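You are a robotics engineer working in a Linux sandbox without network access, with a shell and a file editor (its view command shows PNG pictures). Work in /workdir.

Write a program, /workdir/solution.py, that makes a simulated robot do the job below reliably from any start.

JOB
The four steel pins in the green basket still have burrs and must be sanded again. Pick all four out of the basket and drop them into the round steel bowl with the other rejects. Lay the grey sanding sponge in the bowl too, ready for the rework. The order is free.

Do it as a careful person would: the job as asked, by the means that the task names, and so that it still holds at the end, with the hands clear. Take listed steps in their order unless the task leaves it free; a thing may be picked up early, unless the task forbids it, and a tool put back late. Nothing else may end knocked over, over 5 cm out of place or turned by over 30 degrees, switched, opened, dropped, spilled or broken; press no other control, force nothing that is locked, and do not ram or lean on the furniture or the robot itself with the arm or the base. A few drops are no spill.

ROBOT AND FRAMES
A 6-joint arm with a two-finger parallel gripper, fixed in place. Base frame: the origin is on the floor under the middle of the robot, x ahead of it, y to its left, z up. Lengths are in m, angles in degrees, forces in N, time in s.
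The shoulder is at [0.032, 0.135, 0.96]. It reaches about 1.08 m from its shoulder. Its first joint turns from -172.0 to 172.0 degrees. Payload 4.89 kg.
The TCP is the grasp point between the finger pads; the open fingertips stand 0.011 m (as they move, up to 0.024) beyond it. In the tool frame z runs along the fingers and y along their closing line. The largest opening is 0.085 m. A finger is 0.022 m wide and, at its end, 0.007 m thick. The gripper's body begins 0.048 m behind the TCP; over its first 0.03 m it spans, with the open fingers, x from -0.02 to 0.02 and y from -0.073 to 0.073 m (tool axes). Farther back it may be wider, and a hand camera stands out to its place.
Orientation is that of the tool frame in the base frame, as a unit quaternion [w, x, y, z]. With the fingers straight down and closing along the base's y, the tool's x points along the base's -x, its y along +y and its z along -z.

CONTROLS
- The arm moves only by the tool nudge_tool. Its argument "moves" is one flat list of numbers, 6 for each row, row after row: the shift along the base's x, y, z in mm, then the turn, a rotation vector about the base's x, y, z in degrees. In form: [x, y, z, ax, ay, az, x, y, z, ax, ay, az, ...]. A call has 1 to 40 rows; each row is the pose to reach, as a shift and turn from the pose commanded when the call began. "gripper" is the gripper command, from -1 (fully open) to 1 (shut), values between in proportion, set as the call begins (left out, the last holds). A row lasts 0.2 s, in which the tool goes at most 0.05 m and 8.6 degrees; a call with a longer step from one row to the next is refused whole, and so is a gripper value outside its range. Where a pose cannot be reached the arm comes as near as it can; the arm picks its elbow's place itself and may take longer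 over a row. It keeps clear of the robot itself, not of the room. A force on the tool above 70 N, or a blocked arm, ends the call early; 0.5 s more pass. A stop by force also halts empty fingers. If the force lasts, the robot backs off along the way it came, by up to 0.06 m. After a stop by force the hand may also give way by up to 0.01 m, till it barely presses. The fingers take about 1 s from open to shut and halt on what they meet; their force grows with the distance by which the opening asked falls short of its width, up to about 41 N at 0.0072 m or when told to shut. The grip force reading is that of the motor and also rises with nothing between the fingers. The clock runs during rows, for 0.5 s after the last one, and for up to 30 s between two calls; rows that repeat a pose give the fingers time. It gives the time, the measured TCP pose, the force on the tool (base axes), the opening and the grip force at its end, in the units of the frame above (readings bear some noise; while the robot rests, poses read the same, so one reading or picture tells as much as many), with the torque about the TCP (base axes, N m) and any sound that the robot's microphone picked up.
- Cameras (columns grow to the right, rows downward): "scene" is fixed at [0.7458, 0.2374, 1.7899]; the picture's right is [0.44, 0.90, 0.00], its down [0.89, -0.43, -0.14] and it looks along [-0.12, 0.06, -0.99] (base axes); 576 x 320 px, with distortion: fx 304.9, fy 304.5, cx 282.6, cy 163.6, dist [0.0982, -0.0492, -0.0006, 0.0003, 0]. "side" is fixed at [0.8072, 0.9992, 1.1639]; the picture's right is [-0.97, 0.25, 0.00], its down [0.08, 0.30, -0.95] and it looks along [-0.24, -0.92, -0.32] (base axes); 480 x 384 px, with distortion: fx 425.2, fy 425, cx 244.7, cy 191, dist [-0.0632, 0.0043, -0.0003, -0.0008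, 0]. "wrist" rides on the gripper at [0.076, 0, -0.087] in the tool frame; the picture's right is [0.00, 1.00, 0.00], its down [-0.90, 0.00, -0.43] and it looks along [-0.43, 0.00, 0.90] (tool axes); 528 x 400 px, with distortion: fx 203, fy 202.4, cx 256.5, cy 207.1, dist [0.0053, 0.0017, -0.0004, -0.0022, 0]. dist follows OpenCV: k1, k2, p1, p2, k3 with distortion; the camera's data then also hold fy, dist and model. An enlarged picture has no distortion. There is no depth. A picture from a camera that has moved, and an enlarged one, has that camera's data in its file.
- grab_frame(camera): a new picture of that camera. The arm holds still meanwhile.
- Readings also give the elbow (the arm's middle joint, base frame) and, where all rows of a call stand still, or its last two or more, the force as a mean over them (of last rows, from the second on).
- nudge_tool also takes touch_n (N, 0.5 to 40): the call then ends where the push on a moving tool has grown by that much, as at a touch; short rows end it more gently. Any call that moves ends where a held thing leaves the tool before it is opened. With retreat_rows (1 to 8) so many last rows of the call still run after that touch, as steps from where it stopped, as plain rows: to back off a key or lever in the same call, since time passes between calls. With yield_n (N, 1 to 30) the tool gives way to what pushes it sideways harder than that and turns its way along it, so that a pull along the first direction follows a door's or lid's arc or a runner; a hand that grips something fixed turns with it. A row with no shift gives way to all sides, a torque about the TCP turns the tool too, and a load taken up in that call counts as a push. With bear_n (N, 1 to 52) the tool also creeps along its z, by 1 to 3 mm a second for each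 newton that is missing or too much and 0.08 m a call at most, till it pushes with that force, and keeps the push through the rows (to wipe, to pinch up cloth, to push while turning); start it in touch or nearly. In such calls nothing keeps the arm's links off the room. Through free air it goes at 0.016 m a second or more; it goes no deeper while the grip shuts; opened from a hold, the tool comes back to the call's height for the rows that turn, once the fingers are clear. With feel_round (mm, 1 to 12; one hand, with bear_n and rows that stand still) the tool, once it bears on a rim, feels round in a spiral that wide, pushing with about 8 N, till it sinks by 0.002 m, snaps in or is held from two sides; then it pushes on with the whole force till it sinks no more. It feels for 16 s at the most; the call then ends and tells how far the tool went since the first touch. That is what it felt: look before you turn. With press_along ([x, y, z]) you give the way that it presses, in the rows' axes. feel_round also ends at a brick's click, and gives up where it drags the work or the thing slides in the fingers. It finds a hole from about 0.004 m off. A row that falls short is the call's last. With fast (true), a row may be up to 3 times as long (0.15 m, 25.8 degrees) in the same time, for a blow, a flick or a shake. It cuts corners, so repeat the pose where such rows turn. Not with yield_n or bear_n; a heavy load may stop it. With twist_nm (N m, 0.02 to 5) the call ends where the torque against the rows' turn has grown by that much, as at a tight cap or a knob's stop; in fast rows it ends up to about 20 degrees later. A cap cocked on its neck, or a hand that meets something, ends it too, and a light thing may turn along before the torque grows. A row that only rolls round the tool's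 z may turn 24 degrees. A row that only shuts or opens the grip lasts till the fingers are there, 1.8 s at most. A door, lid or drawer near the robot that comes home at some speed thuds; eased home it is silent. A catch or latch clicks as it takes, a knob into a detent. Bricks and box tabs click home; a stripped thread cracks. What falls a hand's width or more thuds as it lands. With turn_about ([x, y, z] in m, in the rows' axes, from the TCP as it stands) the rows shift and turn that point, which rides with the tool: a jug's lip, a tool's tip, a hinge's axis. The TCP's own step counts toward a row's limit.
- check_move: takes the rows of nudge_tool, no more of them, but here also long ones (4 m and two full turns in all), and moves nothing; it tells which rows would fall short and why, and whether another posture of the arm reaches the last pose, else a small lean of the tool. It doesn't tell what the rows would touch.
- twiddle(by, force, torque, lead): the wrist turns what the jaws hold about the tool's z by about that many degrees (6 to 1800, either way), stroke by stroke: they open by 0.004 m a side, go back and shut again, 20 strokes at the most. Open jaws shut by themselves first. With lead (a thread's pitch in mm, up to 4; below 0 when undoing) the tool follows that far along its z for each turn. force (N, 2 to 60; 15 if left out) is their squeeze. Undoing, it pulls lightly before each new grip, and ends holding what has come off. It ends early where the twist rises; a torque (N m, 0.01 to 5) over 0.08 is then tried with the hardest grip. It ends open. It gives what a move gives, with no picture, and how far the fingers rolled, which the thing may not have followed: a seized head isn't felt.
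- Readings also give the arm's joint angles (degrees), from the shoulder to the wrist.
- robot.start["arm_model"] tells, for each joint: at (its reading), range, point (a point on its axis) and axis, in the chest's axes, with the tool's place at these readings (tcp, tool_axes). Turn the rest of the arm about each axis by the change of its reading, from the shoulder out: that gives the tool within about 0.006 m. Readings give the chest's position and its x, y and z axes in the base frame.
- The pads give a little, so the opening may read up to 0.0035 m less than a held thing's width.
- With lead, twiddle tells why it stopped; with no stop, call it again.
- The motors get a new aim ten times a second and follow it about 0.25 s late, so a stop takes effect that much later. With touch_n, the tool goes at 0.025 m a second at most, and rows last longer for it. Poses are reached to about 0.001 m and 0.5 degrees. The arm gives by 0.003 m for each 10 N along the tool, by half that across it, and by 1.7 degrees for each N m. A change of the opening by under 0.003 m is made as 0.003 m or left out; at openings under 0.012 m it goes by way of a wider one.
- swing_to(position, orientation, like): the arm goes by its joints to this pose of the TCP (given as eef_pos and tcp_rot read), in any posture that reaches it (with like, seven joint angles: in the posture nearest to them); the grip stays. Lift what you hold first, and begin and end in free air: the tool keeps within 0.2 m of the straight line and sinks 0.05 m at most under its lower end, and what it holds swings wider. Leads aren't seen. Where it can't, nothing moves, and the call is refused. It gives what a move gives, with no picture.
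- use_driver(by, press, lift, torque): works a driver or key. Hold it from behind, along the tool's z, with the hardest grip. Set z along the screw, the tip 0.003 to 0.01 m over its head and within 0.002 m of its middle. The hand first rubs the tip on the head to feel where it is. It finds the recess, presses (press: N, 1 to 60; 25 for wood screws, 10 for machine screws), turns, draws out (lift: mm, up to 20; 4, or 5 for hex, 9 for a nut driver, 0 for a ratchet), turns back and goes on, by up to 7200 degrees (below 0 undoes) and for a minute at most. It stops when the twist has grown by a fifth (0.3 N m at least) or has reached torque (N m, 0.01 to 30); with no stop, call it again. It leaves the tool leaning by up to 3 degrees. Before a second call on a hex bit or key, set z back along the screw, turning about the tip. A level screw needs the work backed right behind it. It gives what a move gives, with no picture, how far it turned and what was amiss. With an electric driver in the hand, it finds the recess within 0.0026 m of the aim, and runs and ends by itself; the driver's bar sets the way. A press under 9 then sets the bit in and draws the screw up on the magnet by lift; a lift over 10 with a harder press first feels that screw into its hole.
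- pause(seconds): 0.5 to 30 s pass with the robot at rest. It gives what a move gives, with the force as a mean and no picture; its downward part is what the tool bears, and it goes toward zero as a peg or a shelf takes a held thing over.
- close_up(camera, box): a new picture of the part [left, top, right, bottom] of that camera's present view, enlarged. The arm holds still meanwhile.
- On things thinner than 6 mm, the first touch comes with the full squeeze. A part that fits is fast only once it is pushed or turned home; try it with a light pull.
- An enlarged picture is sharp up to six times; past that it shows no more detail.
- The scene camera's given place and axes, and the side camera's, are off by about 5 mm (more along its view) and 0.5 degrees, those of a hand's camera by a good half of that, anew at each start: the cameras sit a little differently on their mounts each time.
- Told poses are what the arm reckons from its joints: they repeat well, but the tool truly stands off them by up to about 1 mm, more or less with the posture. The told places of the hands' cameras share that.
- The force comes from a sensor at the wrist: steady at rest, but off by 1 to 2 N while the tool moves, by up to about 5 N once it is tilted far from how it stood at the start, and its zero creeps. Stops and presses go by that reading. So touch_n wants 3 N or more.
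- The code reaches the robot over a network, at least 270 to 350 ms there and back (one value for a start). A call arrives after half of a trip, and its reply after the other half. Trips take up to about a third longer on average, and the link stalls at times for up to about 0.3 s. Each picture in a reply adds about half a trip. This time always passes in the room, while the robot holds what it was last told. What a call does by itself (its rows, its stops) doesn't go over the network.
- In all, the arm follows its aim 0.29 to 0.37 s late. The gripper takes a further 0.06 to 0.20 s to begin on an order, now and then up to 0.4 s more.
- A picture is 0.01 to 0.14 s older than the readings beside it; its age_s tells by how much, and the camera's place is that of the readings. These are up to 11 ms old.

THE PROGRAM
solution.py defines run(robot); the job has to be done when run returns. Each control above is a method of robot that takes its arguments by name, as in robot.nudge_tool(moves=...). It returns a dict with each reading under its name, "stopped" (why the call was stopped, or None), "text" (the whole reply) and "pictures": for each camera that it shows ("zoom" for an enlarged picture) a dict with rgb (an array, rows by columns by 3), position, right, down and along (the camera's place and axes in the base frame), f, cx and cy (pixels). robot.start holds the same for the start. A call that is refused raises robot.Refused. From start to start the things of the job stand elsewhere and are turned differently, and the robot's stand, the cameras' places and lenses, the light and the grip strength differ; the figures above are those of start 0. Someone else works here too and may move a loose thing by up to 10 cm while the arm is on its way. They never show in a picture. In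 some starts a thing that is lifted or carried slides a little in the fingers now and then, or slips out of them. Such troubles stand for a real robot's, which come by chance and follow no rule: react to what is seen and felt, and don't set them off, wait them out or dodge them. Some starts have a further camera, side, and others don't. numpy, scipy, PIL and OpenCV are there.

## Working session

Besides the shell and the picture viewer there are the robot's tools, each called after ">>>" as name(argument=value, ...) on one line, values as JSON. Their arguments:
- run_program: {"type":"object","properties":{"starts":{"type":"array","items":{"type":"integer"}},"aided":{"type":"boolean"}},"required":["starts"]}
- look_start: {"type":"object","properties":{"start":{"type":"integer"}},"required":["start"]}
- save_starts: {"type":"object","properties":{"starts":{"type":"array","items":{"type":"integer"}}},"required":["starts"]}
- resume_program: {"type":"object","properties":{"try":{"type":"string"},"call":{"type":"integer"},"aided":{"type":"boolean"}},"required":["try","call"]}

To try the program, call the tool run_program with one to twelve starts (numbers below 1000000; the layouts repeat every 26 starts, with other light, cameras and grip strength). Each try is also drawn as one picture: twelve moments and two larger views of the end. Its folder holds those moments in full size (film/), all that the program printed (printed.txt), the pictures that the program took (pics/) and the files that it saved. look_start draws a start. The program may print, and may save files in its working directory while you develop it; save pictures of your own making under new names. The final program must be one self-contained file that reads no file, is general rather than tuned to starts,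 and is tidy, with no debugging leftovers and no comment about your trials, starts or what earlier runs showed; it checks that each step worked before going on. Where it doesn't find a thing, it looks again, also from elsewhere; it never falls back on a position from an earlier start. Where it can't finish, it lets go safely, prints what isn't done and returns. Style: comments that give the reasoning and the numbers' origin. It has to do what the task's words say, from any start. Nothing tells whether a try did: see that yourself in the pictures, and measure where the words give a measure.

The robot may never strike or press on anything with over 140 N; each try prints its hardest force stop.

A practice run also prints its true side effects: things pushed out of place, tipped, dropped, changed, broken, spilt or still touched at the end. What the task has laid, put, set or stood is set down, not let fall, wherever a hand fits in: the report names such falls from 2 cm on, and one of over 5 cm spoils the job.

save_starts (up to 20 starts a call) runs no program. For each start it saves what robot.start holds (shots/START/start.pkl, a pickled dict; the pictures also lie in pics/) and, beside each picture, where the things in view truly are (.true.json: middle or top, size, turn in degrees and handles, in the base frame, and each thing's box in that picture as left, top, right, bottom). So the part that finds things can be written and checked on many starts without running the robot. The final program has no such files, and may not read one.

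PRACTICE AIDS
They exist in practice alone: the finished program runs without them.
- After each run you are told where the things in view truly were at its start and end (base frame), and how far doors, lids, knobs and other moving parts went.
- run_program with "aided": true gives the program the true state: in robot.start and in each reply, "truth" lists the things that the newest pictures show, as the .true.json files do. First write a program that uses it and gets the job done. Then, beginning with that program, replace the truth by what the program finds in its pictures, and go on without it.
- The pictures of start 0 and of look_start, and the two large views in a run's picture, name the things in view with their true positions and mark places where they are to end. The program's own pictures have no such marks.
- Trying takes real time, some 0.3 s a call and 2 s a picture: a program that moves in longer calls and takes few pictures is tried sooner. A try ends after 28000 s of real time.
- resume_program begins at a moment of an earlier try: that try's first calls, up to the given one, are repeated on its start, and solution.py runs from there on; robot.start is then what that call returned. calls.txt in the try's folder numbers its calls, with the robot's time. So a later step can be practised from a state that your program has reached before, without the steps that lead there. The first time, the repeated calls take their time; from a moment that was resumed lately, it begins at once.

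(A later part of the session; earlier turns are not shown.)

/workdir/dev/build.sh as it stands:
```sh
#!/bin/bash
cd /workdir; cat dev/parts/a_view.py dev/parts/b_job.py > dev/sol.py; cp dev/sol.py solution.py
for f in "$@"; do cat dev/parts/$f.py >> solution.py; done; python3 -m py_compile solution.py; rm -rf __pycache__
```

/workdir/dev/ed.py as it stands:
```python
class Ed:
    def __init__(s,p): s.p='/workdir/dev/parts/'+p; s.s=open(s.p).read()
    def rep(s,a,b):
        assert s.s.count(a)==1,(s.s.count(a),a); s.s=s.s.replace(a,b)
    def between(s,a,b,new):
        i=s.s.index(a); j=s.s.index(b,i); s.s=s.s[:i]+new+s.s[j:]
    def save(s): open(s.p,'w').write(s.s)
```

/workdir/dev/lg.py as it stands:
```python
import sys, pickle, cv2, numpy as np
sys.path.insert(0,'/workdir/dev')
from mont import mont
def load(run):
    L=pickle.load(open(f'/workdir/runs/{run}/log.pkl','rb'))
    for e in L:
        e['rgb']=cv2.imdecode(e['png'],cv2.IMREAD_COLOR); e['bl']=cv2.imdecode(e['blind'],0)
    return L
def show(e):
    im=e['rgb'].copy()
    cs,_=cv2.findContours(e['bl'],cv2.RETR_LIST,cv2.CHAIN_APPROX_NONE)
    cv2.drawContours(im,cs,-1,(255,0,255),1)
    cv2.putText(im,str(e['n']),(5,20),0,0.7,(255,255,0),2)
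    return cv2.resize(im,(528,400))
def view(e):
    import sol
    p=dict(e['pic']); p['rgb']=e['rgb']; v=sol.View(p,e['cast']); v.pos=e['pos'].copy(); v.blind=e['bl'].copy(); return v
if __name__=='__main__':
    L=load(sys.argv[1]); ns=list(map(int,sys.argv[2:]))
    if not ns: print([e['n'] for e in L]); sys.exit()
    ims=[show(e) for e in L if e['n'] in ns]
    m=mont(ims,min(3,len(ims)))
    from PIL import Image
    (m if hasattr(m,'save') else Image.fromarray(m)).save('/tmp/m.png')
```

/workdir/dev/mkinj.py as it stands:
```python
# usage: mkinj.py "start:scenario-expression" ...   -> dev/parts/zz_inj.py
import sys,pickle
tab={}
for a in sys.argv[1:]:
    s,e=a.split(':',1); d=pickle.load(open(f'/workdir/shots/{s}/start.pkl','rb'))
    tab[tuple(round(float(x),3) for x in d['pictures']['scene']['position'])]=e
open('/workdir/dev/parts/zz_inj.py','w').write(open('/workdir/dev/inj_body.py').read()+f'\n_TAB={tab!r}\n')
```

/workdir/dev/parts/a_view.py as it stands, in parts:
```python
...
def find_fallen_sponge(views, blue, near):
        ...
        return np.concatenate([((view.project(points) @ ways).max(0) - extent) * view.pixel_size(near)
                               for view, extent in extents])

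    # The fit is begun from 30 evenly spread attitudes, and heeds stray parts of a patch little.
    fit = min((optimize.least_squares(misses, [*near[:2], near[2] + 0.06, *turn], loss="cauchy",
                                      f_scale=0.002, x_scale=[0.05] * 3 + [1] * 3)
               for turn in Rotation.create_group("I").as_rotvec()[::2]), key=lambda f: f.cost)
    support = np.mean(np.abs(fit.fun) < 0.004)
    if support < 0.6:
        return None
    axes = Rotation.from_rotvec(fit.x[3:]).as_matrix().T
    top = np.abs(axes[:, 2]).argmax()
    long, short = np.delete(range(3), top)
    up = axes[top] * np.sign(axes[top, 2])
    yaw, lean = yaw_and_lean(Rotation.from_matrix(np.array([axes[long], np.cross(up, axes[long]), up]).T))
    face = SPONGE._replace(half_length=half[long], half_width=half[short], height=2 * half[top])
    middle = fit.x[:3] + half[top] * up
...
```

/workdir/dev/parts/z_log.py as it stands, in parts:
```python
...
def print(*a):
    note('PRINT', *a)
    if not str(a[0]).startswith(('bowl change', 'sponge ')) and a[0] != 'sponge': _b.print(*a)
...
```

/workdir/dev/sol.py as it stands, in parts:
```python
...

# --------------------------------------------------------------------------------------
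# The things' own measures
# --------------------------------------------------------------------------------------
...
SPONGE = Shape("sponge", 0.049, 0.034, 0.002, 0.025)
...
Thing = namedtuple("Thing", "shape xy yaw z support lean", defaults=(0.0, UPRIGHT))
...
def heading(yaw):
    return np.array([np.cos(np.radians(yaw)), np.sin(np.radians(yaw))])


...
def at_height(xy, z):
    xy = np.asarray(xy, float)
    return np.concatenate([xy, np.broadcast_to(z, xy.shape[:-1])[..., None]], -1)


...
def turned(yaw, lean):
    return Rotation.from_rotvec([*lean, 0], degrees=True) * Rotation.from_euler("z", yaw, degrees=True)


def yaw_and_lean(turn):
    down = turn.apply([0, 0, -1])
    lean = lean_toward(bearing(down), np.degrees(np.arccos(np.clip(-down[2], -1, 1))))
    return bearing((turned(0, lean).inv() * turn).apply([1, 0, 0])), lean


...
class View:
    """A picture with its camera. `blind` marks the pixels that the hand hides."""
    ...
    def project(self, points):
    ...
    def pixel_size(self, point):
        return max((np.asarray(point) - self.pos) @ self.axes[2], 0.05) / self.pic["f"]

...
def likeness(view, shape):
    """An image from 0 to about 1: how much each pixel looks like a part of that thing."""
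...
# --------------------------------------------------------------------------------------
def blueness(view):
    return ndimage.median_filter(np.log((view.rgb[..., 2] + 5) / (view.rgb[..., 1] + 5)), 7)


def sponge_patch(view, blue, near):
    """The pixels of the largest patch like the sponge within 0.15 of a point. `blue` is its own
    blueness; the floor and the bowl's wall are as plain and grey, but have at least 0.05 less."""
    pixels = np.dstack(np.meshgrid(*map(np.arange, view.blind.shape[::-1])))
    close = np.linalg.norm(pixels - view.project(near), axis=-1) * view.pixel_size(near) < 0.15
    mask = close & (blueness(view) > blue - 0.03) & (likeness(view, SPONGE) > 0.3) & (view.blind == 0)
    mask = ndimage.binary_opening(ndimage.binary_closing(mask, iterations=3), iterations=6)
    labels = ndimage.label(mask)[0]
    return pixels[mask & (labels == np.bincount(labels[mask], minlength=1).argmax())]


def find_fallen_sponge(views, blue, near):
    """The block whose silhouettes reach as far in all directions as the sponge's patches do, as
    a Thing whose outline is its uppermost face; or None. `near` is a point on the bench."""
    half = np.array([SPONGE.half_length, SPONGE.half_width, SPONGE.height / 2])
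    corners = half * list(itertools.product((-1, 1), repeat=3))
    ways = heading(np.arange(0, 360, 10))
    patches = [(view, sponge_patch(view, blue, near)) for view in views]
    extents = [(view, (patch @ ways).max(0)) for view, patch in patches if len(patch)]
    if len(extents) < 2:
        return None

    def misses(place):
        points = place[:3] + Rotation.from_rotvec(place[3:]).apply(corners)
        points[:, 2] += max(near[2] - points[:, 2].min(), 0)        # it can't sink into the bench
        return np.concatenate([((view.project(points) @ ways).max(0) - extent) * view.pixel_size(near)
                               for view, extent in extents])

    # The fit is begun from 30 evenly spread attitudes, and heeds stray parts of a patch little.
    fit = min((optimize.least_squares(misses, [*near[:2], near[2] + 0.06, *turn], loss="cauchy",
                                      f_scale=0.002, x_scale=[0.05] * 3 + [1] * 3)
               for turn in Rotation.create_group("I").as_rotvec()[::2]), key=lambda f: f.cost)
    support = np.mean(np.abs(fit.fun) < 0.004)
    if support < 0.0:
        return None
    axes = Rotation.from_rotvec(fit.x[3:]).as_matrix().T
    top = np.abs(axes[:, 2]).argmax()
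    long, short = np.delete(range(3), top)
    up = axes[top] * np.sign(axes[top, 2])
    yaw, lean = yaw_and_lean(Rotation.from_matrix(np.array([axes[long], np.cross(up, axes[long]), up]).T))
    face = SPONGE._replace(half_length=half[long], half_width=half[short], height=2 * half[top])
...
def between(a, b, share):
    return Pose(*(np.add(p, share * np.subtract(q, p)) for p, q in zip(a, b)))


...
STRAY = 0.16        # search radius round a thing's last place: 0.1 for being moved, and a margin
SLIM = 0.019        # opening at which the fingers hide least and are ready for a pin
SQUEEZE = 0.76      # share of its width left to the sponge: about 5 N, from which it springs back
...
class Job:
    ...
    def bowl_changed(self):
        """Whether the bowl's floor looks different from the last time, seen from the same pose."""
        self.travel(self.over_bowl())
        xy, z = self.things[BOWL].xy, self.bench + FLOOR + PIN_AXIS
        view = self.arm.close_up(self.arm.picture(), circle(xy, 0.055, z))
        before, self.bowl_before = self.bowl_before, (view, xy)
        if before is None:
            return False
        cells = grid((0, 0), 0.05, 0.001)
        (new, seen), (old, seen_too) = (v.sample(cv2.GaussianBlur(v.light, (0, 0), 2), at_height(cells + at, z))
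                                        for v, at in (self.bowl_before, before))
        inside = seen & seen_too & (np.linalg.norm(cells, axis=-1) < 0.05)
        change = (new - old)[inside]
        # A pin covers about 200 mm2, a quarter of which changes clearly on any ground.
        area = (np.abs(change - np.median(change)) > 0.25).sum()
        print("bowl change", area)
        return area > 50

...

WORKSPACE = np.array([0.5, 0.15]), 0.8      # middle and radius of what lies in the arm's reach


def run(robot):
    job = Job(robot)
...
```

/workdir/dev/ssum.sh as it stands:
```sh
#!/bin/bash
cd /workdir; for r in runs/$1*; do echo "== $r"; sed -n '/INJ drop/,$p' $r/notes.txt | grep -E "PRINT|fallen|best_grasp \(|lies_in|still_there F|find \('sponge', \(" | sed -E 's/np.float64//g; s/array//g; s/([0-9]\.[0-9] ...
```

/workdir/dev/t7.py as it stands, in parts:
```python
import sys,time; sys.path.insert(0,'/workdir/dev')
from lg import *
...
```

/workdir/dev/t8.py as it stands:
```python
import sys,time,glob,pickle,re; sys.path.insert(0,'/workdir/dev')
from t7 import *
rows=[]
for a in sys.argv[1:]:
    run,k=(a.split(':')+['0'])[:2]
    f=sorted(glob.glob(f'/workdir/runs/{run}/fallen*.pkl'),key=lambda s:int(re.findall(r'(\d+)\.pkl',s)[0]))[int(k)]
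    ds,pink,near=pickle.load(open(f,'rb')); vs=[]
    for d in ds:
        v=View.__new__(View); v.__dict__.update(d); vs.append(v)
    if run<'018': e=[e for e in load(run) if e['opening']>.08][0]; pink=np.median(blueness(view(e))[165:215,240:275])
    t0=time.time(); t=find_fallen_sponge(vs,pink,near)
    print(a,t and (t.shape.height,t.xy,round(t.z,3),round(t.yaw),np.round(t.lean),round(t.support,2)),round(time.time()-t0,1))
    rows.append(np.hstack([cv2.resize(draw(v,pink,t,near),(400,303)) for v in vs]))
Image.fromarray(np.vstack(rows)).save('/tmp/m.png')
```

View /tmp/m.png

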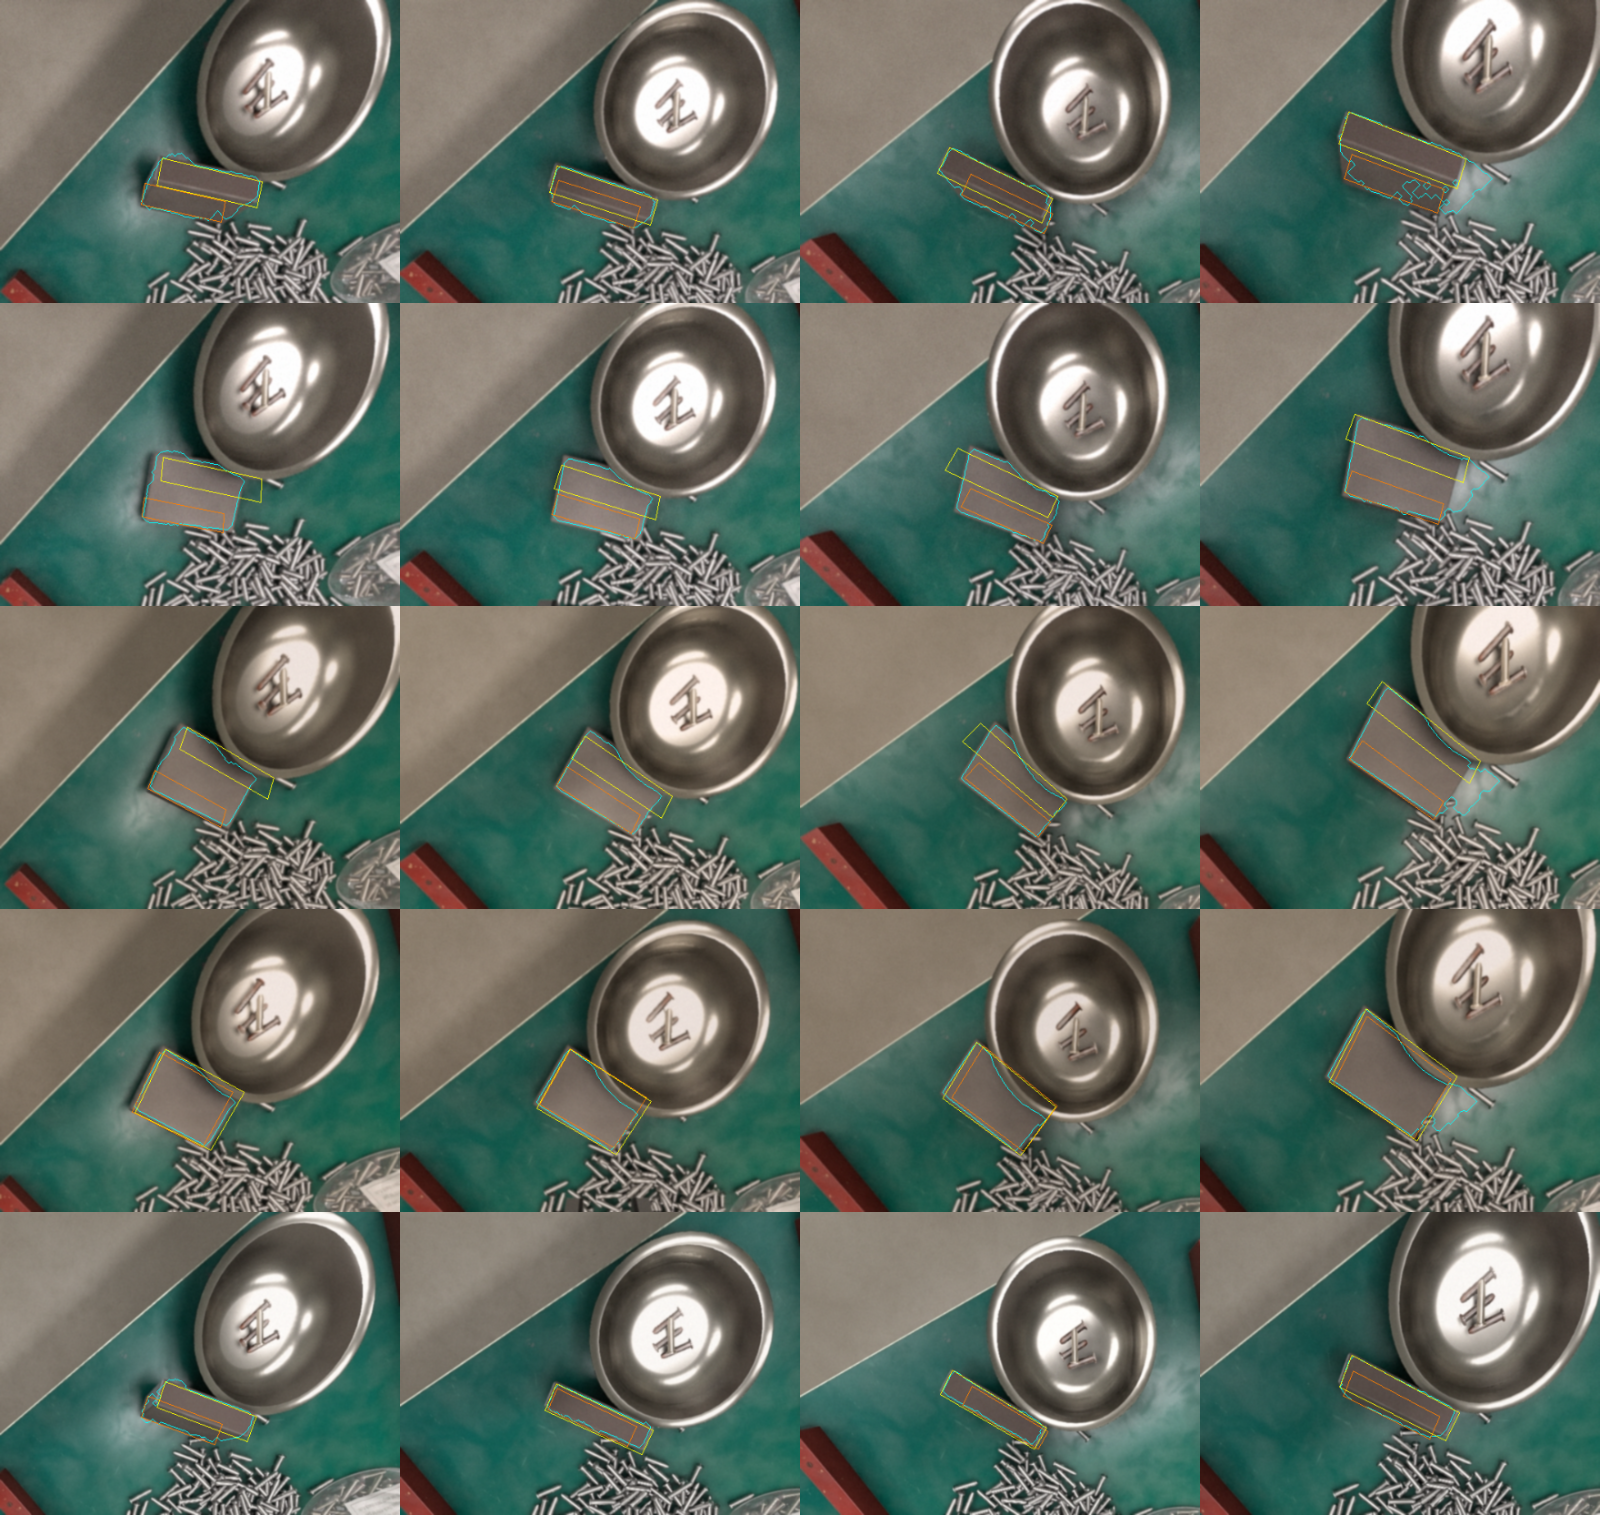

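```bash
cd /workdir/dev && cat > /tmp/e.py <<'E'
import sys; sys.path.insert(0,'/workdir/dev')
from ed import Ed
e=Ed('a_view.py')
e.between("    # The fit is begun from 30","    support = np.mean",'''    def settle(angles):
        place = [*near[:2], near[2] + 0.04, *Rotation.from_euler("xyz", angles, degrees=True).as_rotvec()]
        for loss in ("soft_l1", "cauchy"):      # the second all but ignores stray parts of a patch
            fit = optimize.least_squares(misses, place, loss=loss, f_scale=0.002,
                                         x_scale=[0.05] * 3 + [1] * 3)
            place = fit.x
        return fit

    faces_up = (0, 0), (60, 0), (-60, 0), (0, 90)
    fit = min((settle([*up, yaw]) for up in faces_up for yaw in range(0, 180, 30)), key=lambda f: f.cost)
''')
e.rep("    mask = close & (blueness(view) > blue - 0.03) & (likeness(view, SPONGE) > 0.3) & (view.blind == 0)\n",
"    mask = (close & (blueness(view) > blue - 0.03) & (view.green < GG)\n            & (likeness(view, SPONGE) > 0.3) & (view.blind == 0))\n")
e.rep("((view.project(points) @ ways).max(0) - extent) * view.pixel_size(near)","((view.project(points) @ ways).max(0) - extent - BIAS) * view.pixel_size(near)")
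e.rep("def blueness(","GG=0.03;BIAS=0\ndef blueness(")
e.save()
E
python3 /tmp/e.py && ./build.sh && sed -i 's/if support < 0.6:/if support < 0.0:/' sol.py && cat > t10.py <<'E'
import sys,time,glob,pickle,re; sys.path.insert(0,'/workdir/dev')
from t7 import *
from multiprocessing import Pool
def get(a):
    run,k=(a.split(':')+['0'])[:2]
    f=sorted(glob.glob(f'/workdir/runs/{run}/fallen*.pkl'),key=lambda s:int(re.findall(r'(\d+)\.pkl',s)[0]))[int(k)]
    ds,pink,near=pickle.load(open(f,'rb')); vs=[]
    for d in ds:
        v=View.__new__(View); v.__dict__.update(d); vs.append(v)
    if run<'018': e=[e for e in load(run) if e['opening']>.08][0]; pink=np.median(blueness(view(e))[165:215,240:275]); near=near-(0,0,.025)
    return vs,pink,near
def one(x):
    a,gg,b=x; sol.GG=gg; sol.BIAS=b; t=find_fallen_sponge(*get(a))
    c=at_height(t.xy,t.z)-turned(t.yaw,t.lean).apply([0,0,t.shape.height/2])
    return f'{t.shape.height*1000:.0f} {c[0]:.3f} {c[1]:.3f} {c[2]:.3f} L{np.hypot(*t.lean):2.0f} s{t.support:.2f}'
names=['018_start10','018_start10:1','018_start12','018_start12:1','018_start13','018_start14','018_start9','017_start12','017_start13','017_start14','017_start9','017_start9:4']
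ps=[(0.1,0),(0.03,0),(0.03,2),(0.015,2)]
with Pool(4) as P: r=P.map(one,[(a,*p) for a in names for p in ps])
print(ps)
for i,a in enumerate(names): print(f'{a:14}',' | '.join(r[i*len(ps):(i+1)*len(ps)]))
E
OMP_NUM_THREADS=1 python3 t10.py
```

```text
[(0.1, 0), (0.03, 0), (0.03, 2), (0.015, 2)]
018_start10    68 0.817 0.111 0.817 L24 s0.81 | 68 0.817 0.111 0.817 L23 s0.79 | 68 0.817 0.110 0.817 L25 s0.92 | 68 0.817 0.110 0.817 L24 s0.89
018_start10:1  25 0.823 0.119 0.793 L 0 s0.53 | 68 0.823 0.115 0.815 L39 s0.54 | 25 0.823 0.117 0.793 L 0 s0.76 | 25 0.824 0.116 0.793 L 0 s0.65
018_start12    25 0.776 0.150 0.794 L 0 s0.58 | 25 0.777 0.149 0.794 L 0 s0.50 | 25 0.777 0.147 0.794 L 0 s0.74 | 25 0.777 0.147 0.794 L 0 s0.72
018_start12:1  25 0.776 0.150 0.794 L 0 s0.58 | 68 0.777 0.145 0.816 L39 s0.55 | 25 0.776 0.148 0.794 L 0 s0.70 | 25 0.776 0.148 0.794 L 0 s0.71
018_start13    68 0.851 0.228 0.817 L16 s0.68 | 68 0.851 0.228 0.817 L15 s0.58 | 68 0.850 0.227 0.817 L17 s0.81 | 68 0.850 0.227 0.817 L17 s0.81
018_start14    68 0.747 0.229 0.836 L35 s0.79 | 68 0.745 0.229 0.827 L22 s0.55 | 68 0.747 0.229 0.834 L33 s0.68 | 68 0.747 0.229 0.834 L33 s0.68
018_start9     68 0.721 0.220 0.820 L33 s0.89 | 68 0.721 0.220 0.820 L33 s0.89 | 68 0.721 0.220 0.823 L36 s0.95 | 68 0.721 0.220 0.823 L36 s0.95
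017_start12    25 0.787 0.136 0.794 L 0 s0.68 | 25 0.787 0.136 0.813 L40 s0.67 | 25 0.786 0.136 0.794 L 0 s0.73 | 25 0.787 0.135 0.811 L34 s0.78
017_start13    25 0.881 0.227 0.793 L 0 s0.56 | 25 0.879 0.226 0.811 L38 s0.48 | 25 0.880 0.228 0.794 L 2 s0.65 | 25 0.880 0.228 0.794 L 1 s0.62
017_start14    68 0.745 0.232 0.823 L25 s0.68 | 68 0.743 0.237 0.839 L50 s0.51 | 68 0.743 0.236 0.841 L48 s0.56 | 68 0.745 0.239 0.838 L50 s0.52
017_start9     68 0.734 0.227 0.821 L42 s0.85 | 68 0.734 0.227 0.821 L42 s0.85 | 68 0.734 0.227 0.823 L43 s0.92 | 68 0.734 0.227 0.823 L43 s0.92
017_start9:4   25 0.723 0.251 0.812 L41 s0.63 | 25 0.723 0.251 0.812 L41 s0.63 | 25 0.723 0.253 0.815 L25 s0.73 | 25 0.723 0.253 0.815 L25 s0.73
```

```bash
cd /workdir/dev && sed -i 's/^ps=.*/ps=[(0.1,2),(0.1,3),(0.04,3),(0.04,4)]/' t10.py && OMP_NUM_THREADS=1 python3 t10.py
```

```text
[(0.1, 2), (0.1, 3), (0.04, 3), (0.04, 4)]
018_start10    68 0.817 0.110 0.817 L27 s0.85 | 68 0.817 0.110 0.818 L28 s0.87 | 68 0.817 0.110 0.817 L27 s0.92 | 68 0.817 0.110 0.818 L29 s0.93
018_start10:1  25 0.823 0.117 0.793 L 0 s0.73 | 25 0.823 0.117 0.794 L 0 s0.78 | 25 0.823 0.116 0.793 L 0 s0.76 | 25 0.823 0.116 0.794 L 1 s0.80
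018_start12    25 0.775 0.149 0.794 L 0 s0.73 | 25 0.775 0.149 0.795 L 2 s0.79 | 25 0.775 0.148 0.795 L 1 s0.80 | 25 0.776 0.147 0.795 L 0 s0.84
018_start12:1  25 0.776 0.149 0.795 L 0 s0.75 | 25 0.775 0.148 0.796 L 2 s0.78 | 25 0.776 0.147 0.794 L 0 s0.76 | 25 0.776 0.147 0.796 L 3 s0.83
018_start13    68 0.850 0.226 0.817 L18 s0.93 | 68 0.851 0.226 0.817 L19 s0.94 | 68 0.850 0.226 0.817 L18 s0.92 | 68 0.850 0.226 0.817 L19 s0.92
018_start14    68 0.746 0.229 0.836 L37 s0.94 | 68 0.746 0.229 0.836 L37 s0.94 | 68 0.746 0.229 0.836 L37 s0.94 | 68 0.746 0.228 0.837 L37 s0.93
018_start9     68 0.721 0.220 0.823 L36 s0.95 | 68 0.721 0.220 0.824 L37 s0.94 | 68 0.721 0.220 0.824 L37 s0.94 | 68 0.721 0.220 0.825 L39 s0.94
017_start12    25 0.786 0.136 0.794 L 0 s0.81 | 25 0.786 0.136 0.797 L 3 s0.80 | 25 0.786 0.136 0.797 L 3 s0.80 | 25 0.786 0.136 0.798 L 5 s0.81
017_start13    25 0.879 0.227 0.794 L 2 s0.63 | 25 0.879 0.227 0.797 L 6 s0.68 | 25 0.878 0.227 0.801 L15 s0.73 | 25 0.879 0.227 0.800 L12 s0.75
017_start14    68 0.747 0.231 0.830 L31 s0.69 | 68 0.749 0.230 0.837 L34 s0.81 | 68 0.749 0.230 0.837 L34 s0.81 | 68 0.749 0.230 0.839 L34 s0.82
017_start9     68 0.734 0.227 0.823 L43 s0.92 | 68 0.734 0.227 0.825 L44 s0.92 | 68 0.734 0.227 0.825 L44 s0.92 | 68 0.734 0.226 0.826 L45 s0.93
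017_start9:4   25 0.723 0.253 0.815 L25 s0.76 | 25 0.723 0.252 0.816 L27 s0.81 | 25 0.723 0.252 0.816 L27 s0.81 | 25 0.722 0.253 0.815 L28 s0.81
```

```bash
cd /workdir/dev && cat > /tmp/e.py <<'E'
import sys; sys.path.insert(0,'/workdir/dev')
from ed import Ed
e=Ed('a_view.py')
e.rep("GG=0.03;BIAS=0\n","")
e.between("def sponge_patch(","# --------------------------------------------------------------------------------------\n# Finding pins",'''def sponge_patch(view, blue, near):
    """The pixels of the largest patch like the sponge within 0.15 of a point. `blue` is its own
    blueness; the floor and the bowl's wall are as plain and grey, but have at least 0.05 less.
    Glare on the bench keeps a trace of green."""
    pixels = np.dstack(np.meshgrid(*map(np.arange, view.blind.shape[::-1])))
    close = np.linalg.norm(pixels - view.project(near), axis=-1) * view.pixel_size(near) < 0.15
    mask = (close & (view.blind == 0) & (likeness(view, SPONGE) > 0.3)
            & (blueness(view) > blue - 0.03) & (view.green < 0.04))
    mask = ndimage.binary_opening(ndimage.binary_closing(mask, iterations=3), iterations=6)
    labels = ndimage.label(mask)[0]
    return pixels[mask & (labels == np.bincount(labels[mask], minlength=1).argmax())]


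def find_fallen_sponge(views, blue, near):
    """The block whose silhouettes reach as far in all directions as the sponge's patches do, as
    a Thing whose outline is its uppermost face; or None. `near` is a point on the bench."""
    half = np.array([SPONGE.half_length, SPONGE.half_width, SPONGE.height / 2])
    corners = half * list(itertools.product((-1, 1), repeat=3))
    ways = heading(np.arange(0, 360, 10))
    patches = [(view, sponge_patch(view, blue, near)) for view in views]
    # The blurred border, 3.5 pixels wide, isn't plain and so is missing from a patch.
    extents = [(view, (patch @ ways).max(0) + 3.5) for view, patch in patches if len(patch)]
    if len(extents) < 2:
        return None

    def block(place):
        points = place[:3] + Rotation.from_rotvec(place[3:]).apply(corners)
        return points + (0, 0, max(near[2] - points[:, 2].min(), 0))    # never inside the bench

    def misses(place):
        return np.concatenate([((view.project(block(place)) @ ways).max(0) - extent)
                               * view.pixel_size(near) for view, extent in extents])

    def settle(angles):
        place = [*(near + (0, 0, 0.04)), *Rotation.from_euler("xyz", angles, True).as_rotvec()]
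        for loss in ("soft_l1", "cauchy"):      # the second all but ignores stray parts of a patch
            fit = optimize.least_squares(misses, place, loss=loss, f_scale=0.002,
                                         x_scale=[0.05] * 3 + [1] * 3)
            place = fit.x
        return fit

    tilts = (0, 0), (60, 0), (-60, 0), (0, 90)      # flat, on edge either way, and on end
    fit = min((settle([*tilt, yaw]) for tilt in tilts for yaw in range(0, 180, 30)),
              key=lambda f: f.cost)
    support = np.mean(np.abs(fit.fun) < 0.004)
    if support < 0.6:
        return None
    axes = Rotation.from_rotvec(fit.x[3:]).as_matrix().T
    top = np.abs(axes[:, 2]).argmax()
    long, short = np.delete(range(3), top)
    up = axes[top] * np.sign(axes[top, 2])
    face_axes = np.column_stack([axes[long], np.cross(up, axes[long]), up])
    yaw, lean = yaw_and_lean(Rotation.from_matrix(face_axes))
    face = SPONGE._replace(half_length=half[long], half_width=half[short], height=2 * half[top])
    middle = block(fit.x).mean(0) + half[top] * up
    return Thing(face, middle[:2], yaw, middle[2], support, lean)


''')
e.save()
e=Ed('b_job.py')
e.rep('''        print("bowl change", area)
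        return area > 50''','''        return area > 50''')
e.rep('''        area = (np.abs(change - np.median(change)) > 0.25).sum()
        return area > 50''','''        return bool((np.abs(change - np.median(change)) > 0.25).sum() > 50)''')
e.rep('''WORKSPACE = np.array([0.5, 0.15]), 0.8      # middle and radius of what lies in the arm's reach


''','')
e.rep('''SLIM = 0.019 ''','''WORKSPACE = (0.5, 0.15), 0.8    # middle and radius of a circle round all in reach ahead
SLIM = 0.019 ''')
e.save()
E
python3 /tmp/e.py && python3 mkinj.py "10:one_pin(),slip('sponge',1,0.58)" "12:one_pin(),slip('sponge',1,0.52)" "16:one_pin(),slip('sponge',1,0.48)" "17:one_pin(),slip('sponge',1,0.61)" "18:one_pin(),slip('sponge',1,0.73)" "19:one_pin(),slip('sponge',1,0.85)" && ./build.sh z_log zz_inj && awk 'length>100{print FILENAME": "FNR": "length}' sol.py; python3 -m pyflakes sol.py 2>&1 | head
```

```text
sol.py: 88: 103
sol.py: 260: 103
sol.py: 412: 101
sol.py: 542: 101
sol.py: 558: 103
sol.py: 566: 105
sol.py: 611: 104
sol.py: 619: 102
sol.py: 620: 103
sol.py: 715: 102
sol.py: 734: 103
sol.py: 750: 104
sol.py: 871: 102
sol.py: 896: 102
sol.py: 921: 101
sol.py: 943: 103
sol.py: 967: 104
sol.py: 1033: 101
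sol.py: 1053: 112
sol.py: 1108: 104
sol.py: 1128: 103
sol.py: 1133: 102
sol.py: 1140: 105
sol.py: 1159: 101
sol.py: 1163: 101
sol.py: 1183: 107
python3.13: No module named pyflakes
```

>>> run_program(starts=[10,12,16,17,18,19], aided=true)

```text
start 10: the program ran to its end; ended at 469 s after 305 calls; force stops 0; side effects: none; picture: runs/019_start10/film.png
truly, at the start (base frame, m): finished pin middle [0.674, 0.448, 0.787], turned 53.0 degrees; steel bowl middle [0.725, 0.173, 0.809], turned -45.0 degrees; finished pin middle [0.674, 0.48, 0.787], turned -104.0 degrees; finished pin middle [0.633, 0.506, 0.787], turned 30.0 degrees; finished pin middle [0.648, 0.531, 0.787], turned -47.0 degrees; sanding sponge middle [0.903, 0.023, 0.793]; on-off key middle [0.297, 0.606, 0.817], slid to -0.0 (shut 0.0, open 0.002); tare key middle [0.267, 0.627, 0.817], slid to -0.0 (shut 0.0, open 0.002); parts scale middle [0.286, 0.692, 0.802], turned -35.0 degrees; green basket middle [0.655, 0.493, 0.817], turned -51.0 degrees
truly, at the end (base frame, m): finished pin middle [0.674, 0.448, 0.787], turned 53.0 degrees; steel bowl middle [0.721, 0.17, 0.809], turned -37.0 degrees; finished pin middle [0.717, 0.161, 0.792], turned -163.0 degrees; finished pin middle [0.633, 0.506, 0.787], turned 30.0 degrees; finished pin middle [0.648, 0.531, 0.787], turned -47.0 degrees; sanding sponge middle [0.787, 0.378, 0.815]; rejected pin middle [0.704, 0.141, 0.788], turned -12.0 degrees; rejected pin middle [0.722, 0.168, 0.788], turned 146.0 degrees; rejected pin middle [0.73, 0.182, 0.788], turned -44.0 degrees
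truly, parts that move: on-off key slides from 0 (shut) to 2 (open) mm: -0 at the start, -0 to -0 on the way, -0 at the end; tare key slides from 0 (shut) to 2 (open) mm: -0 at the start, -0 to -0 on the way, -0 at the end
INJECTED: one_pin(),slip('sponge',1,0.58)
sponge: injected
sponge: a finger met something beside the sponge
sponge: a finger met something beside the sponge
sponge: a finger met something beside the sponge
sponge: the sponge wasn't found
sponge: the sponge wasn't found
sponge: the sponge wasn't found
not done: the sponge isn't in the bowl

start 12: the program ran to its end; ended at 204 s after 133 calls; force stops 0; side effects: none; picture: runs/019_start12/film.png
truly, at the start (base frame, m): finished pin middle [0.639, 0.483, 0.787], turned 53.0 degrees; steel bowl middle [0.689, 0.209, 0.809], turned -45.0 degrees; finished pin middle [0.639, 0.515, 0.787], turned -104.0 degrees; finished pin middle [0.598, 0.541, 0.787], turned 30.0 degrees; finished pin middle [0.612, 0.566, 0.787], turned -47.0 degrees; sanding sponge middle [0.868, 0.059, 0.793]
truly, at the end (base frame, m): finished pin middle [0.639, 0.483, 0.787], turned 53.0 degrees; steel bowl middle [0.689, 0.209, 0.809], turned -45.0 degrees; finished pin middle [0.688, 0.213, 0.795], turned -163.0 degrees; finished pin middle [0.598, 0.541, 0.787], turned 30.0 degrees; finished pin middle [0.612, 0.566, 0.787], turned -47.0 degrees; sanding sponge middle [0.69, 0.208, 0.814]; rough pin middle [0.814, 0.187, 0.784], turned 99.0 degrees; rough pin middle [0.827, 0.176, 0.788], turned -106.0 degrees; rough pin middle [0.823, 0.241, 0.784], turned 81.0 degrees; rough pin middle [0.83, 0.214, 0.784], turned 36.0 degrees; rough pin middle [0.834, 0.193, 0.784], turned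 13.0 degrees; rough pin middle [0.833, 0.17, 0.784], turned -101.0 degrees; rough pin middle [0.839, 0.226, 0.793], turned 75.0 degrees; rough pin middle [0.847, 0.198, 0.794], turned -119.0 degrees; rough pin middle [0.841, 0.211, 0.784], turned 45.0 degrees; rough pin middle [0.855, 0.193, 0.795], turned -124.0 degrees
truly, parts that move: on-off key slides from 0 (shut) to 2 (open) mm: -0 at the start, -0 to -0 on the way, -0 at the end
INJECTED: one_pin(),slip('sponge',1,0.52)
sponge: injected
sponge: there was no room for a finger beside the sponge
done: the pins and the sponge are in the bowl

start 16: the program ran to its end; ended at 150 s after 92 calls; force stops 0; side effects: none; picture: runs/019_start16/film.png
truly, at the start (base frame, m): finished pin middle [0.639, 0.554, 0.787], turned 53.0 degrees; steel bowl middle [0.689, 0.279, 0.809], turned -45.0 degrees; finished pin middle [0.639, 0.586, 0.787], turned -104.0 degrees; finished pin middle [0.598, 0.612, 0.787], turned 30.0 degrees; finished pin middle [0.612, 0.637, 0.787], turned -47.0 degrees; sanding sponge middle [0.868, 0.129, 0.793]; rejected pin middle [0.677, 0.271, 0.788], turned -37.0 degrees; green basket middle [0.62, 0.599, 0.817], turned -51.0 degrees; rejected pin middle [0.691, 0.278, 0.788], turned 140.0 degrees; rejected pin middle [0.699, 0.289, 0.788], turned -51.0 degrees
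truly, at the end (base frame, m): finished pin middle [0.639, 0.554, 0.787], turned 53.0 degrees; steel bowl middle [0.689, 0.279, 0.809], turned -45.0 degrees; finished pin middle [0.701, 0.299, 0.795], turned -149.0 degrees; finished pin middle [0.598, 0.612, 0.787], turned 30.0 degrees; finished pin middle [0.612, 0.637, 0.787], turned -47.0 degrees; sanding sponge middle [0.691, 0.281, 0.813]; rejected pin middle [0.698, 0.288, 0.788], turned 151.0 degrees; rough pin middle [0.771, 0.312, 0.784], turned -111.0 degrees; rough pin middle [0.809, 0.256, 0.784], turned 108.0 degrees; rough pin middle [0.824, 0.247, 0.788], turned -108.0 degrees; rough pin middle [0.833, 0.241, 0.784], turned -101.0 degrees; rough pin middle [0.834, 0.264, 0.784], turned 13.0 degrees; rough pin middle [0.83, 0.285, 0.784], turned 36.0 degrees; rough pin middle [0.823, 0.311, 0.784], turned 81.0 degrees; rough pin middle [0.839, 0.296, 0.793], turned 75.0 degrees; rough pin middle [0.847, 0.269, 0.795], turned -120.0 degrees
truly, parts that move: on-off key slides from 0 (shut) to 2 (open) mm: -0 at the start, -0 to -0 on the way, -0 at the end
INJECTED: one_pin(),slip('sponge',1,0.48)
sponge: injected
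done: the pins and the sponge are in the bowl

start 17: the program ran to its end; ended at 203 s after 124 calls; force stops 0; side effects: none; picture: runs/019_start17/film.png
truly, at the start (base frame, m): finished pin middle [0.639, 0.483, 0.787], turned 53.0 degrees; steel bowl middle [0.689, 0.209, 0.809], turned -45.0 degrees; finished pin middle [0.639, 0.515, 0.787], turned -104.0 degrees; finished pin middle [0.598, 0.541, 0.787], turned 30.0 degrees; finished pin middle [0.612, 0.566, 0.787], turned -47.0 degrees; sanding sponge middle [0.868, 0.059, 0.793]; on-off key middle [0.262, 0.642, 0.817], slid to -0.0 (shut 0.0, open 0.002); tare key middle [0.231, 0.663, 0.817], slid to -0.0 (shut 0.0, open 0.002); parts scale middle [0.251, 0.728, 0.802], turned -35.0 degrees
truly, at the end (base frame, m): finished pin middle [0.639, 0.483, 0.787], turned 53.0 degrees; steel bowl middle [0.689, 0.209, 0.809], turned -45.0 degrees; finished pin middle [0.69, 0.209, 0.795], turned -168.0 degrees; finished pin middle [0.598, 0.541, 0.787], turned 30.0 degrees; finished pin middle [0.612, 0.566, 0.787], turned -47.0 degrees; sanding sponge middle [0.69, 0.209, 0.814]; rough pin middle [0.771, 0.241, 0.784], turned -111.0 degrees; rough pin middle [0.809, 0.185, 0.784], turned 108.0 degrees; rough pin middle [0.824, 0.177, 0.788], turned -108.0 degrees; rough pin middle [0.823, 0.241, 0.784], turned 81.0 degrees; rough pin middle [0.83, 0.214, 0.784], turned 36.0 degrees; rough pin middle [0.833, 0.17, 0.784], turned -101.0 degrees; rough pin middle [0.834, 0.193, 0.784], turned 13.0 degrees; rough pin middle [0.839, 0.226, 0.793], turned 75.0 degrees; rough pin middle [0.847, 0.198, 0.795], turned -120.0 degrees; rough pin middle [0.841, 0.211, 0.784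], turned 45.0 degrees
truly, parts that move: on-off key slides from 0 (shut) to 2 (open) mm: -0 at the start, -0 to -0 on the way, -0 at the end; tare key slides from 0 (shut) to 2 (open) mm: -0 at the start, -0 to -0 on the way, -0 at the end
INJECTED: one_pin(),slip('sponge',1,0.61)
sponge: injected
done: the pins and the sponge are in the bowl

start 18: the program ran to its end; ended at 165 s after 111 calls; force stops 0; side effects: none; picture: runs/019_start18/film.png
truly, at the start (base frame, m): finished pin middle [0.71, 0.554, 0.787], turned 53.0 degrees; steel bowl middle [0.76, 0.279, 0.809], turned -45.0 degrees; finished pin middle [0.71, 0.586, 0.787], turned -104.0 degrees; finished pin middle [0.668, 0.612, 0.787], turned 30.0 degrees; finished pin middle [0.683, 0.637, 0.787], turned -47.0 degrees; sanding sponge middle [0.938, 0.129, 0.793]
truly, at the end (base frame, m): finished pin middle [0.71, 0.554, 0.787], turned 53.0 degrees; steel bowl middle [0.76, 0.279, 0.809], turned -45.0 degrees; finished pin middle [0.762, 0.278, 0.795], turned -161.0 degrees; finished pin middle [0.668, 0.612, 0.787], turned 30.0 degrees; finished pin middle [0.683, 0.637, 0.787], turned -47.0 degrees; sanding sponge middle [0.761, 0.279, 0.813]; rough pin middle [0.842, 0.312, 0.784], turned -111.0 degrees; rough pin middle [0.878, 0.255, 0.784], turned 107.0 degrees; rough pin middle [0.894, 0.248, 0.788], turned -108.0 degrees
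truly, parts that move: on-off key slides from 0 (shut) to 2 (open) mm: -0 at the start, -0 to -0 on the way, -0 at the end
INJECTED: one_pin(),slip('sponge',1,0.73)
sponge: injected
done: the pins and the sponge are in the bowl

start 19: the program ran to its end; ended at 137 s after 87 calls; force stops 0; side effects: none; picture: runs/019_start19/film.png
truly, at the start (base frame, m): finished pin middle [0.674, 0.519, 0.787], turned 53.0 degrees; steel bowl middle [0.725, 0.244, 0.809], turned -45.0 degrees; finished pin middle [0.674, 0.55, 0.787], turned -104.0 degrees; finished pin middle [0.633, 0.576, 0.787], turned 30.0 degrees; finished pin middle [0.648, 0.601, 0.787], turned -47.0 degrees; sanding sponge middle [0.903, 0.094, 0.793]; on-off key middle [0.297, 0.677, 0.817], slid to -0.0 (shut 0.0, open 0.002)
truly, at the end (base frame, m): finished pin middle [0.674, 0.519, 0.787], turned 53.0 degrees; steel bowl middle [0.725, 0.244, 0.809], turned -45.0 degrees; finished pin middle [0.722, 0.252, 0.795], turned -159.0 degrees; finished pin middle [0.633, 0.576, 0.787], turned 30.0 degrees; finished pin middle [0.648, 0.601, 0.787], turned -47.0 degrees; sanding sponge middle [0.729, 0.241, 0.817]; rough pin middle [0.806, 0.276, 0.784], turned -111.0 degrees; rough pin middle [0.843, 0.22, 0.784], turned 107.0 degrees; rough pin middle [0.859, 0.212, 0.788], turned -108.0 degrees; rough pin middle [0.868, 0.206, 0.784], turned -101.0 degrees; rough pin middle [0.87, 0.228, 0.784], turned 13.0 degrees; rough pin middle [0.865, 0.249, 0.784], turned 36.0 degrees; rough pin middle [0.859, 0.276, 0.784], turned 81.0 degrees; rough pin middle [0.874, 0.261, 0.793], turned 75.0 degrees; rough pin middle [0.882, 0.233, 0.795], turned -120.0 degrees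; rough pin middle [0.884, 0.22, 0.787], turned 65.0 degrees
truly, parts that move: on-off key slides from 0 (shut) to 2 (open) mm: -0 at the start, -0 to -0 on the way, -0 at the end
INJECTED: one_pin(),slip('sponge',1,0.85)
sponge: injected
done: the pins and the sponge are in the bowl
```

```bash
cd /workdir && sed -n '/INJ drop/,$p' runs/019_start10/notes.txt | grep -E "PRINT|fallen|best_grasp \(|touch_n|gripper" | sed -E 's/np.float64//g; s/array//g; s/([0-9]\.[0-9]{4})[0-9]+/\1/g' | cut -c1-170 | head -24; python3 dev/t8.py 019_start10 019_start10:1 019_start10:2 019_start10:3
```

```text
63 112.1 1 {'gripper': -1} [0.799, 0.1108, 0.8982] [-0.3, -0.9, -0.4] 0.0851 0.1  []
64 113.9 1 {'gripper': -0.2235} [0.799, 0.1108, 0.8982] [-0.2, -0.9, -0.2] 0.0524 0.0  []
PRINT sponge: injected
66 118.2 1 {'gripper': -1.0} [0.799, 0.1108, 0.8982] [-0.7, -1.0, -0.5] 0.0851 0.0  []
   find_fallen_sponge ((0.068), ([0.7977, 0.1146]), -106, (0.8466), (0.91), ([ -7., -30.]))
   best_grasp ((-0.0055), 0.0036, ([0.7938, 0.0949, 0.8495]), 74, ([ -7.3128, -29.0951]), (0.035))
91 148.2 1 {'gripper': 0.1764} [0.7665, 0.1021, 0.899] [1.2, -0.1, -1.0] 0.0347 0.1  []
92 151.7 15 {'touch_n': 5} [0.7874, 0.096, 0.86] [1.0, -0.1, -1.3] 0.0347 0.1 stopped in row 13: the force on the tool changed by as much as was ask []
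PRINT sponge: a finger met something beside the sponge
   find_fallen_sponge ((0.068), ([0.7963, 0.1145]), 74, (0.8459), (0.94), ([ -7., -33.]))
   best_grasp ((-0.0061), 0.0036, ([0.7923, 0.0947, 0.8486]), 74, ([ -6.565 , -29.2729]), (0.035))
118 186.7 15 {'touch_n': 5} [0.7867, 0.0958, 0.8606] [0.9, -0.3, -1.8] 0.0347 0.0 stopped in row 13: the force on the tool changed by as much as was ask []
PRINT sponge: a finger met something beside the sponge
   find_fallen_sponge ((0.068), ([0.7961, 0.1148]), 75, (0.8463), (0.97), ([ -7., -31.]))
   best_grasp ((-0.006), 0.0036, ([0.7925, 0.095 , 0.8491]), 75, ([ -6.4942, -29.2887]), (0.035))
144 221.3 15 {'touch_n': 5} [0.7869, 0.0961, 0.8616] [2.0, -0.4, -0.3] 0.0347 0.1 stopped in row 13: the force on the tool changed by as much as was ask []
PRINT sponge: a finger met something beside the sponge
   find_fallen_sponge None
PRINT sponge: the sponge wasn't found
   find_fallen_sponge None
PRINT sponge: the sponge wasn't found
   find_fallen_sponge None
PRINT sponge: the sponge wasn't found
PRINT not done: the sponge isn't in the bowl
019_start10 (np.float64(0.068), array([0.798, 0.115]), np.float64(0.847), -106, array([ -7., -30.]), np.float64(0.91)) 1.2
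019_start10:1 (np.float64(0.068), array([0.796, 0.114]), np.float64(0.846), 74, array([ -7., -33.]), np.float64(0.94)) 1.8
019_start10:2 (np.float64(0.068), array([0.796, 0.115]), np.float64(0.846), 75, array([ -7., -31.]), np.float64(0.97)) 1.3
019_start10:3 None 1.7
```

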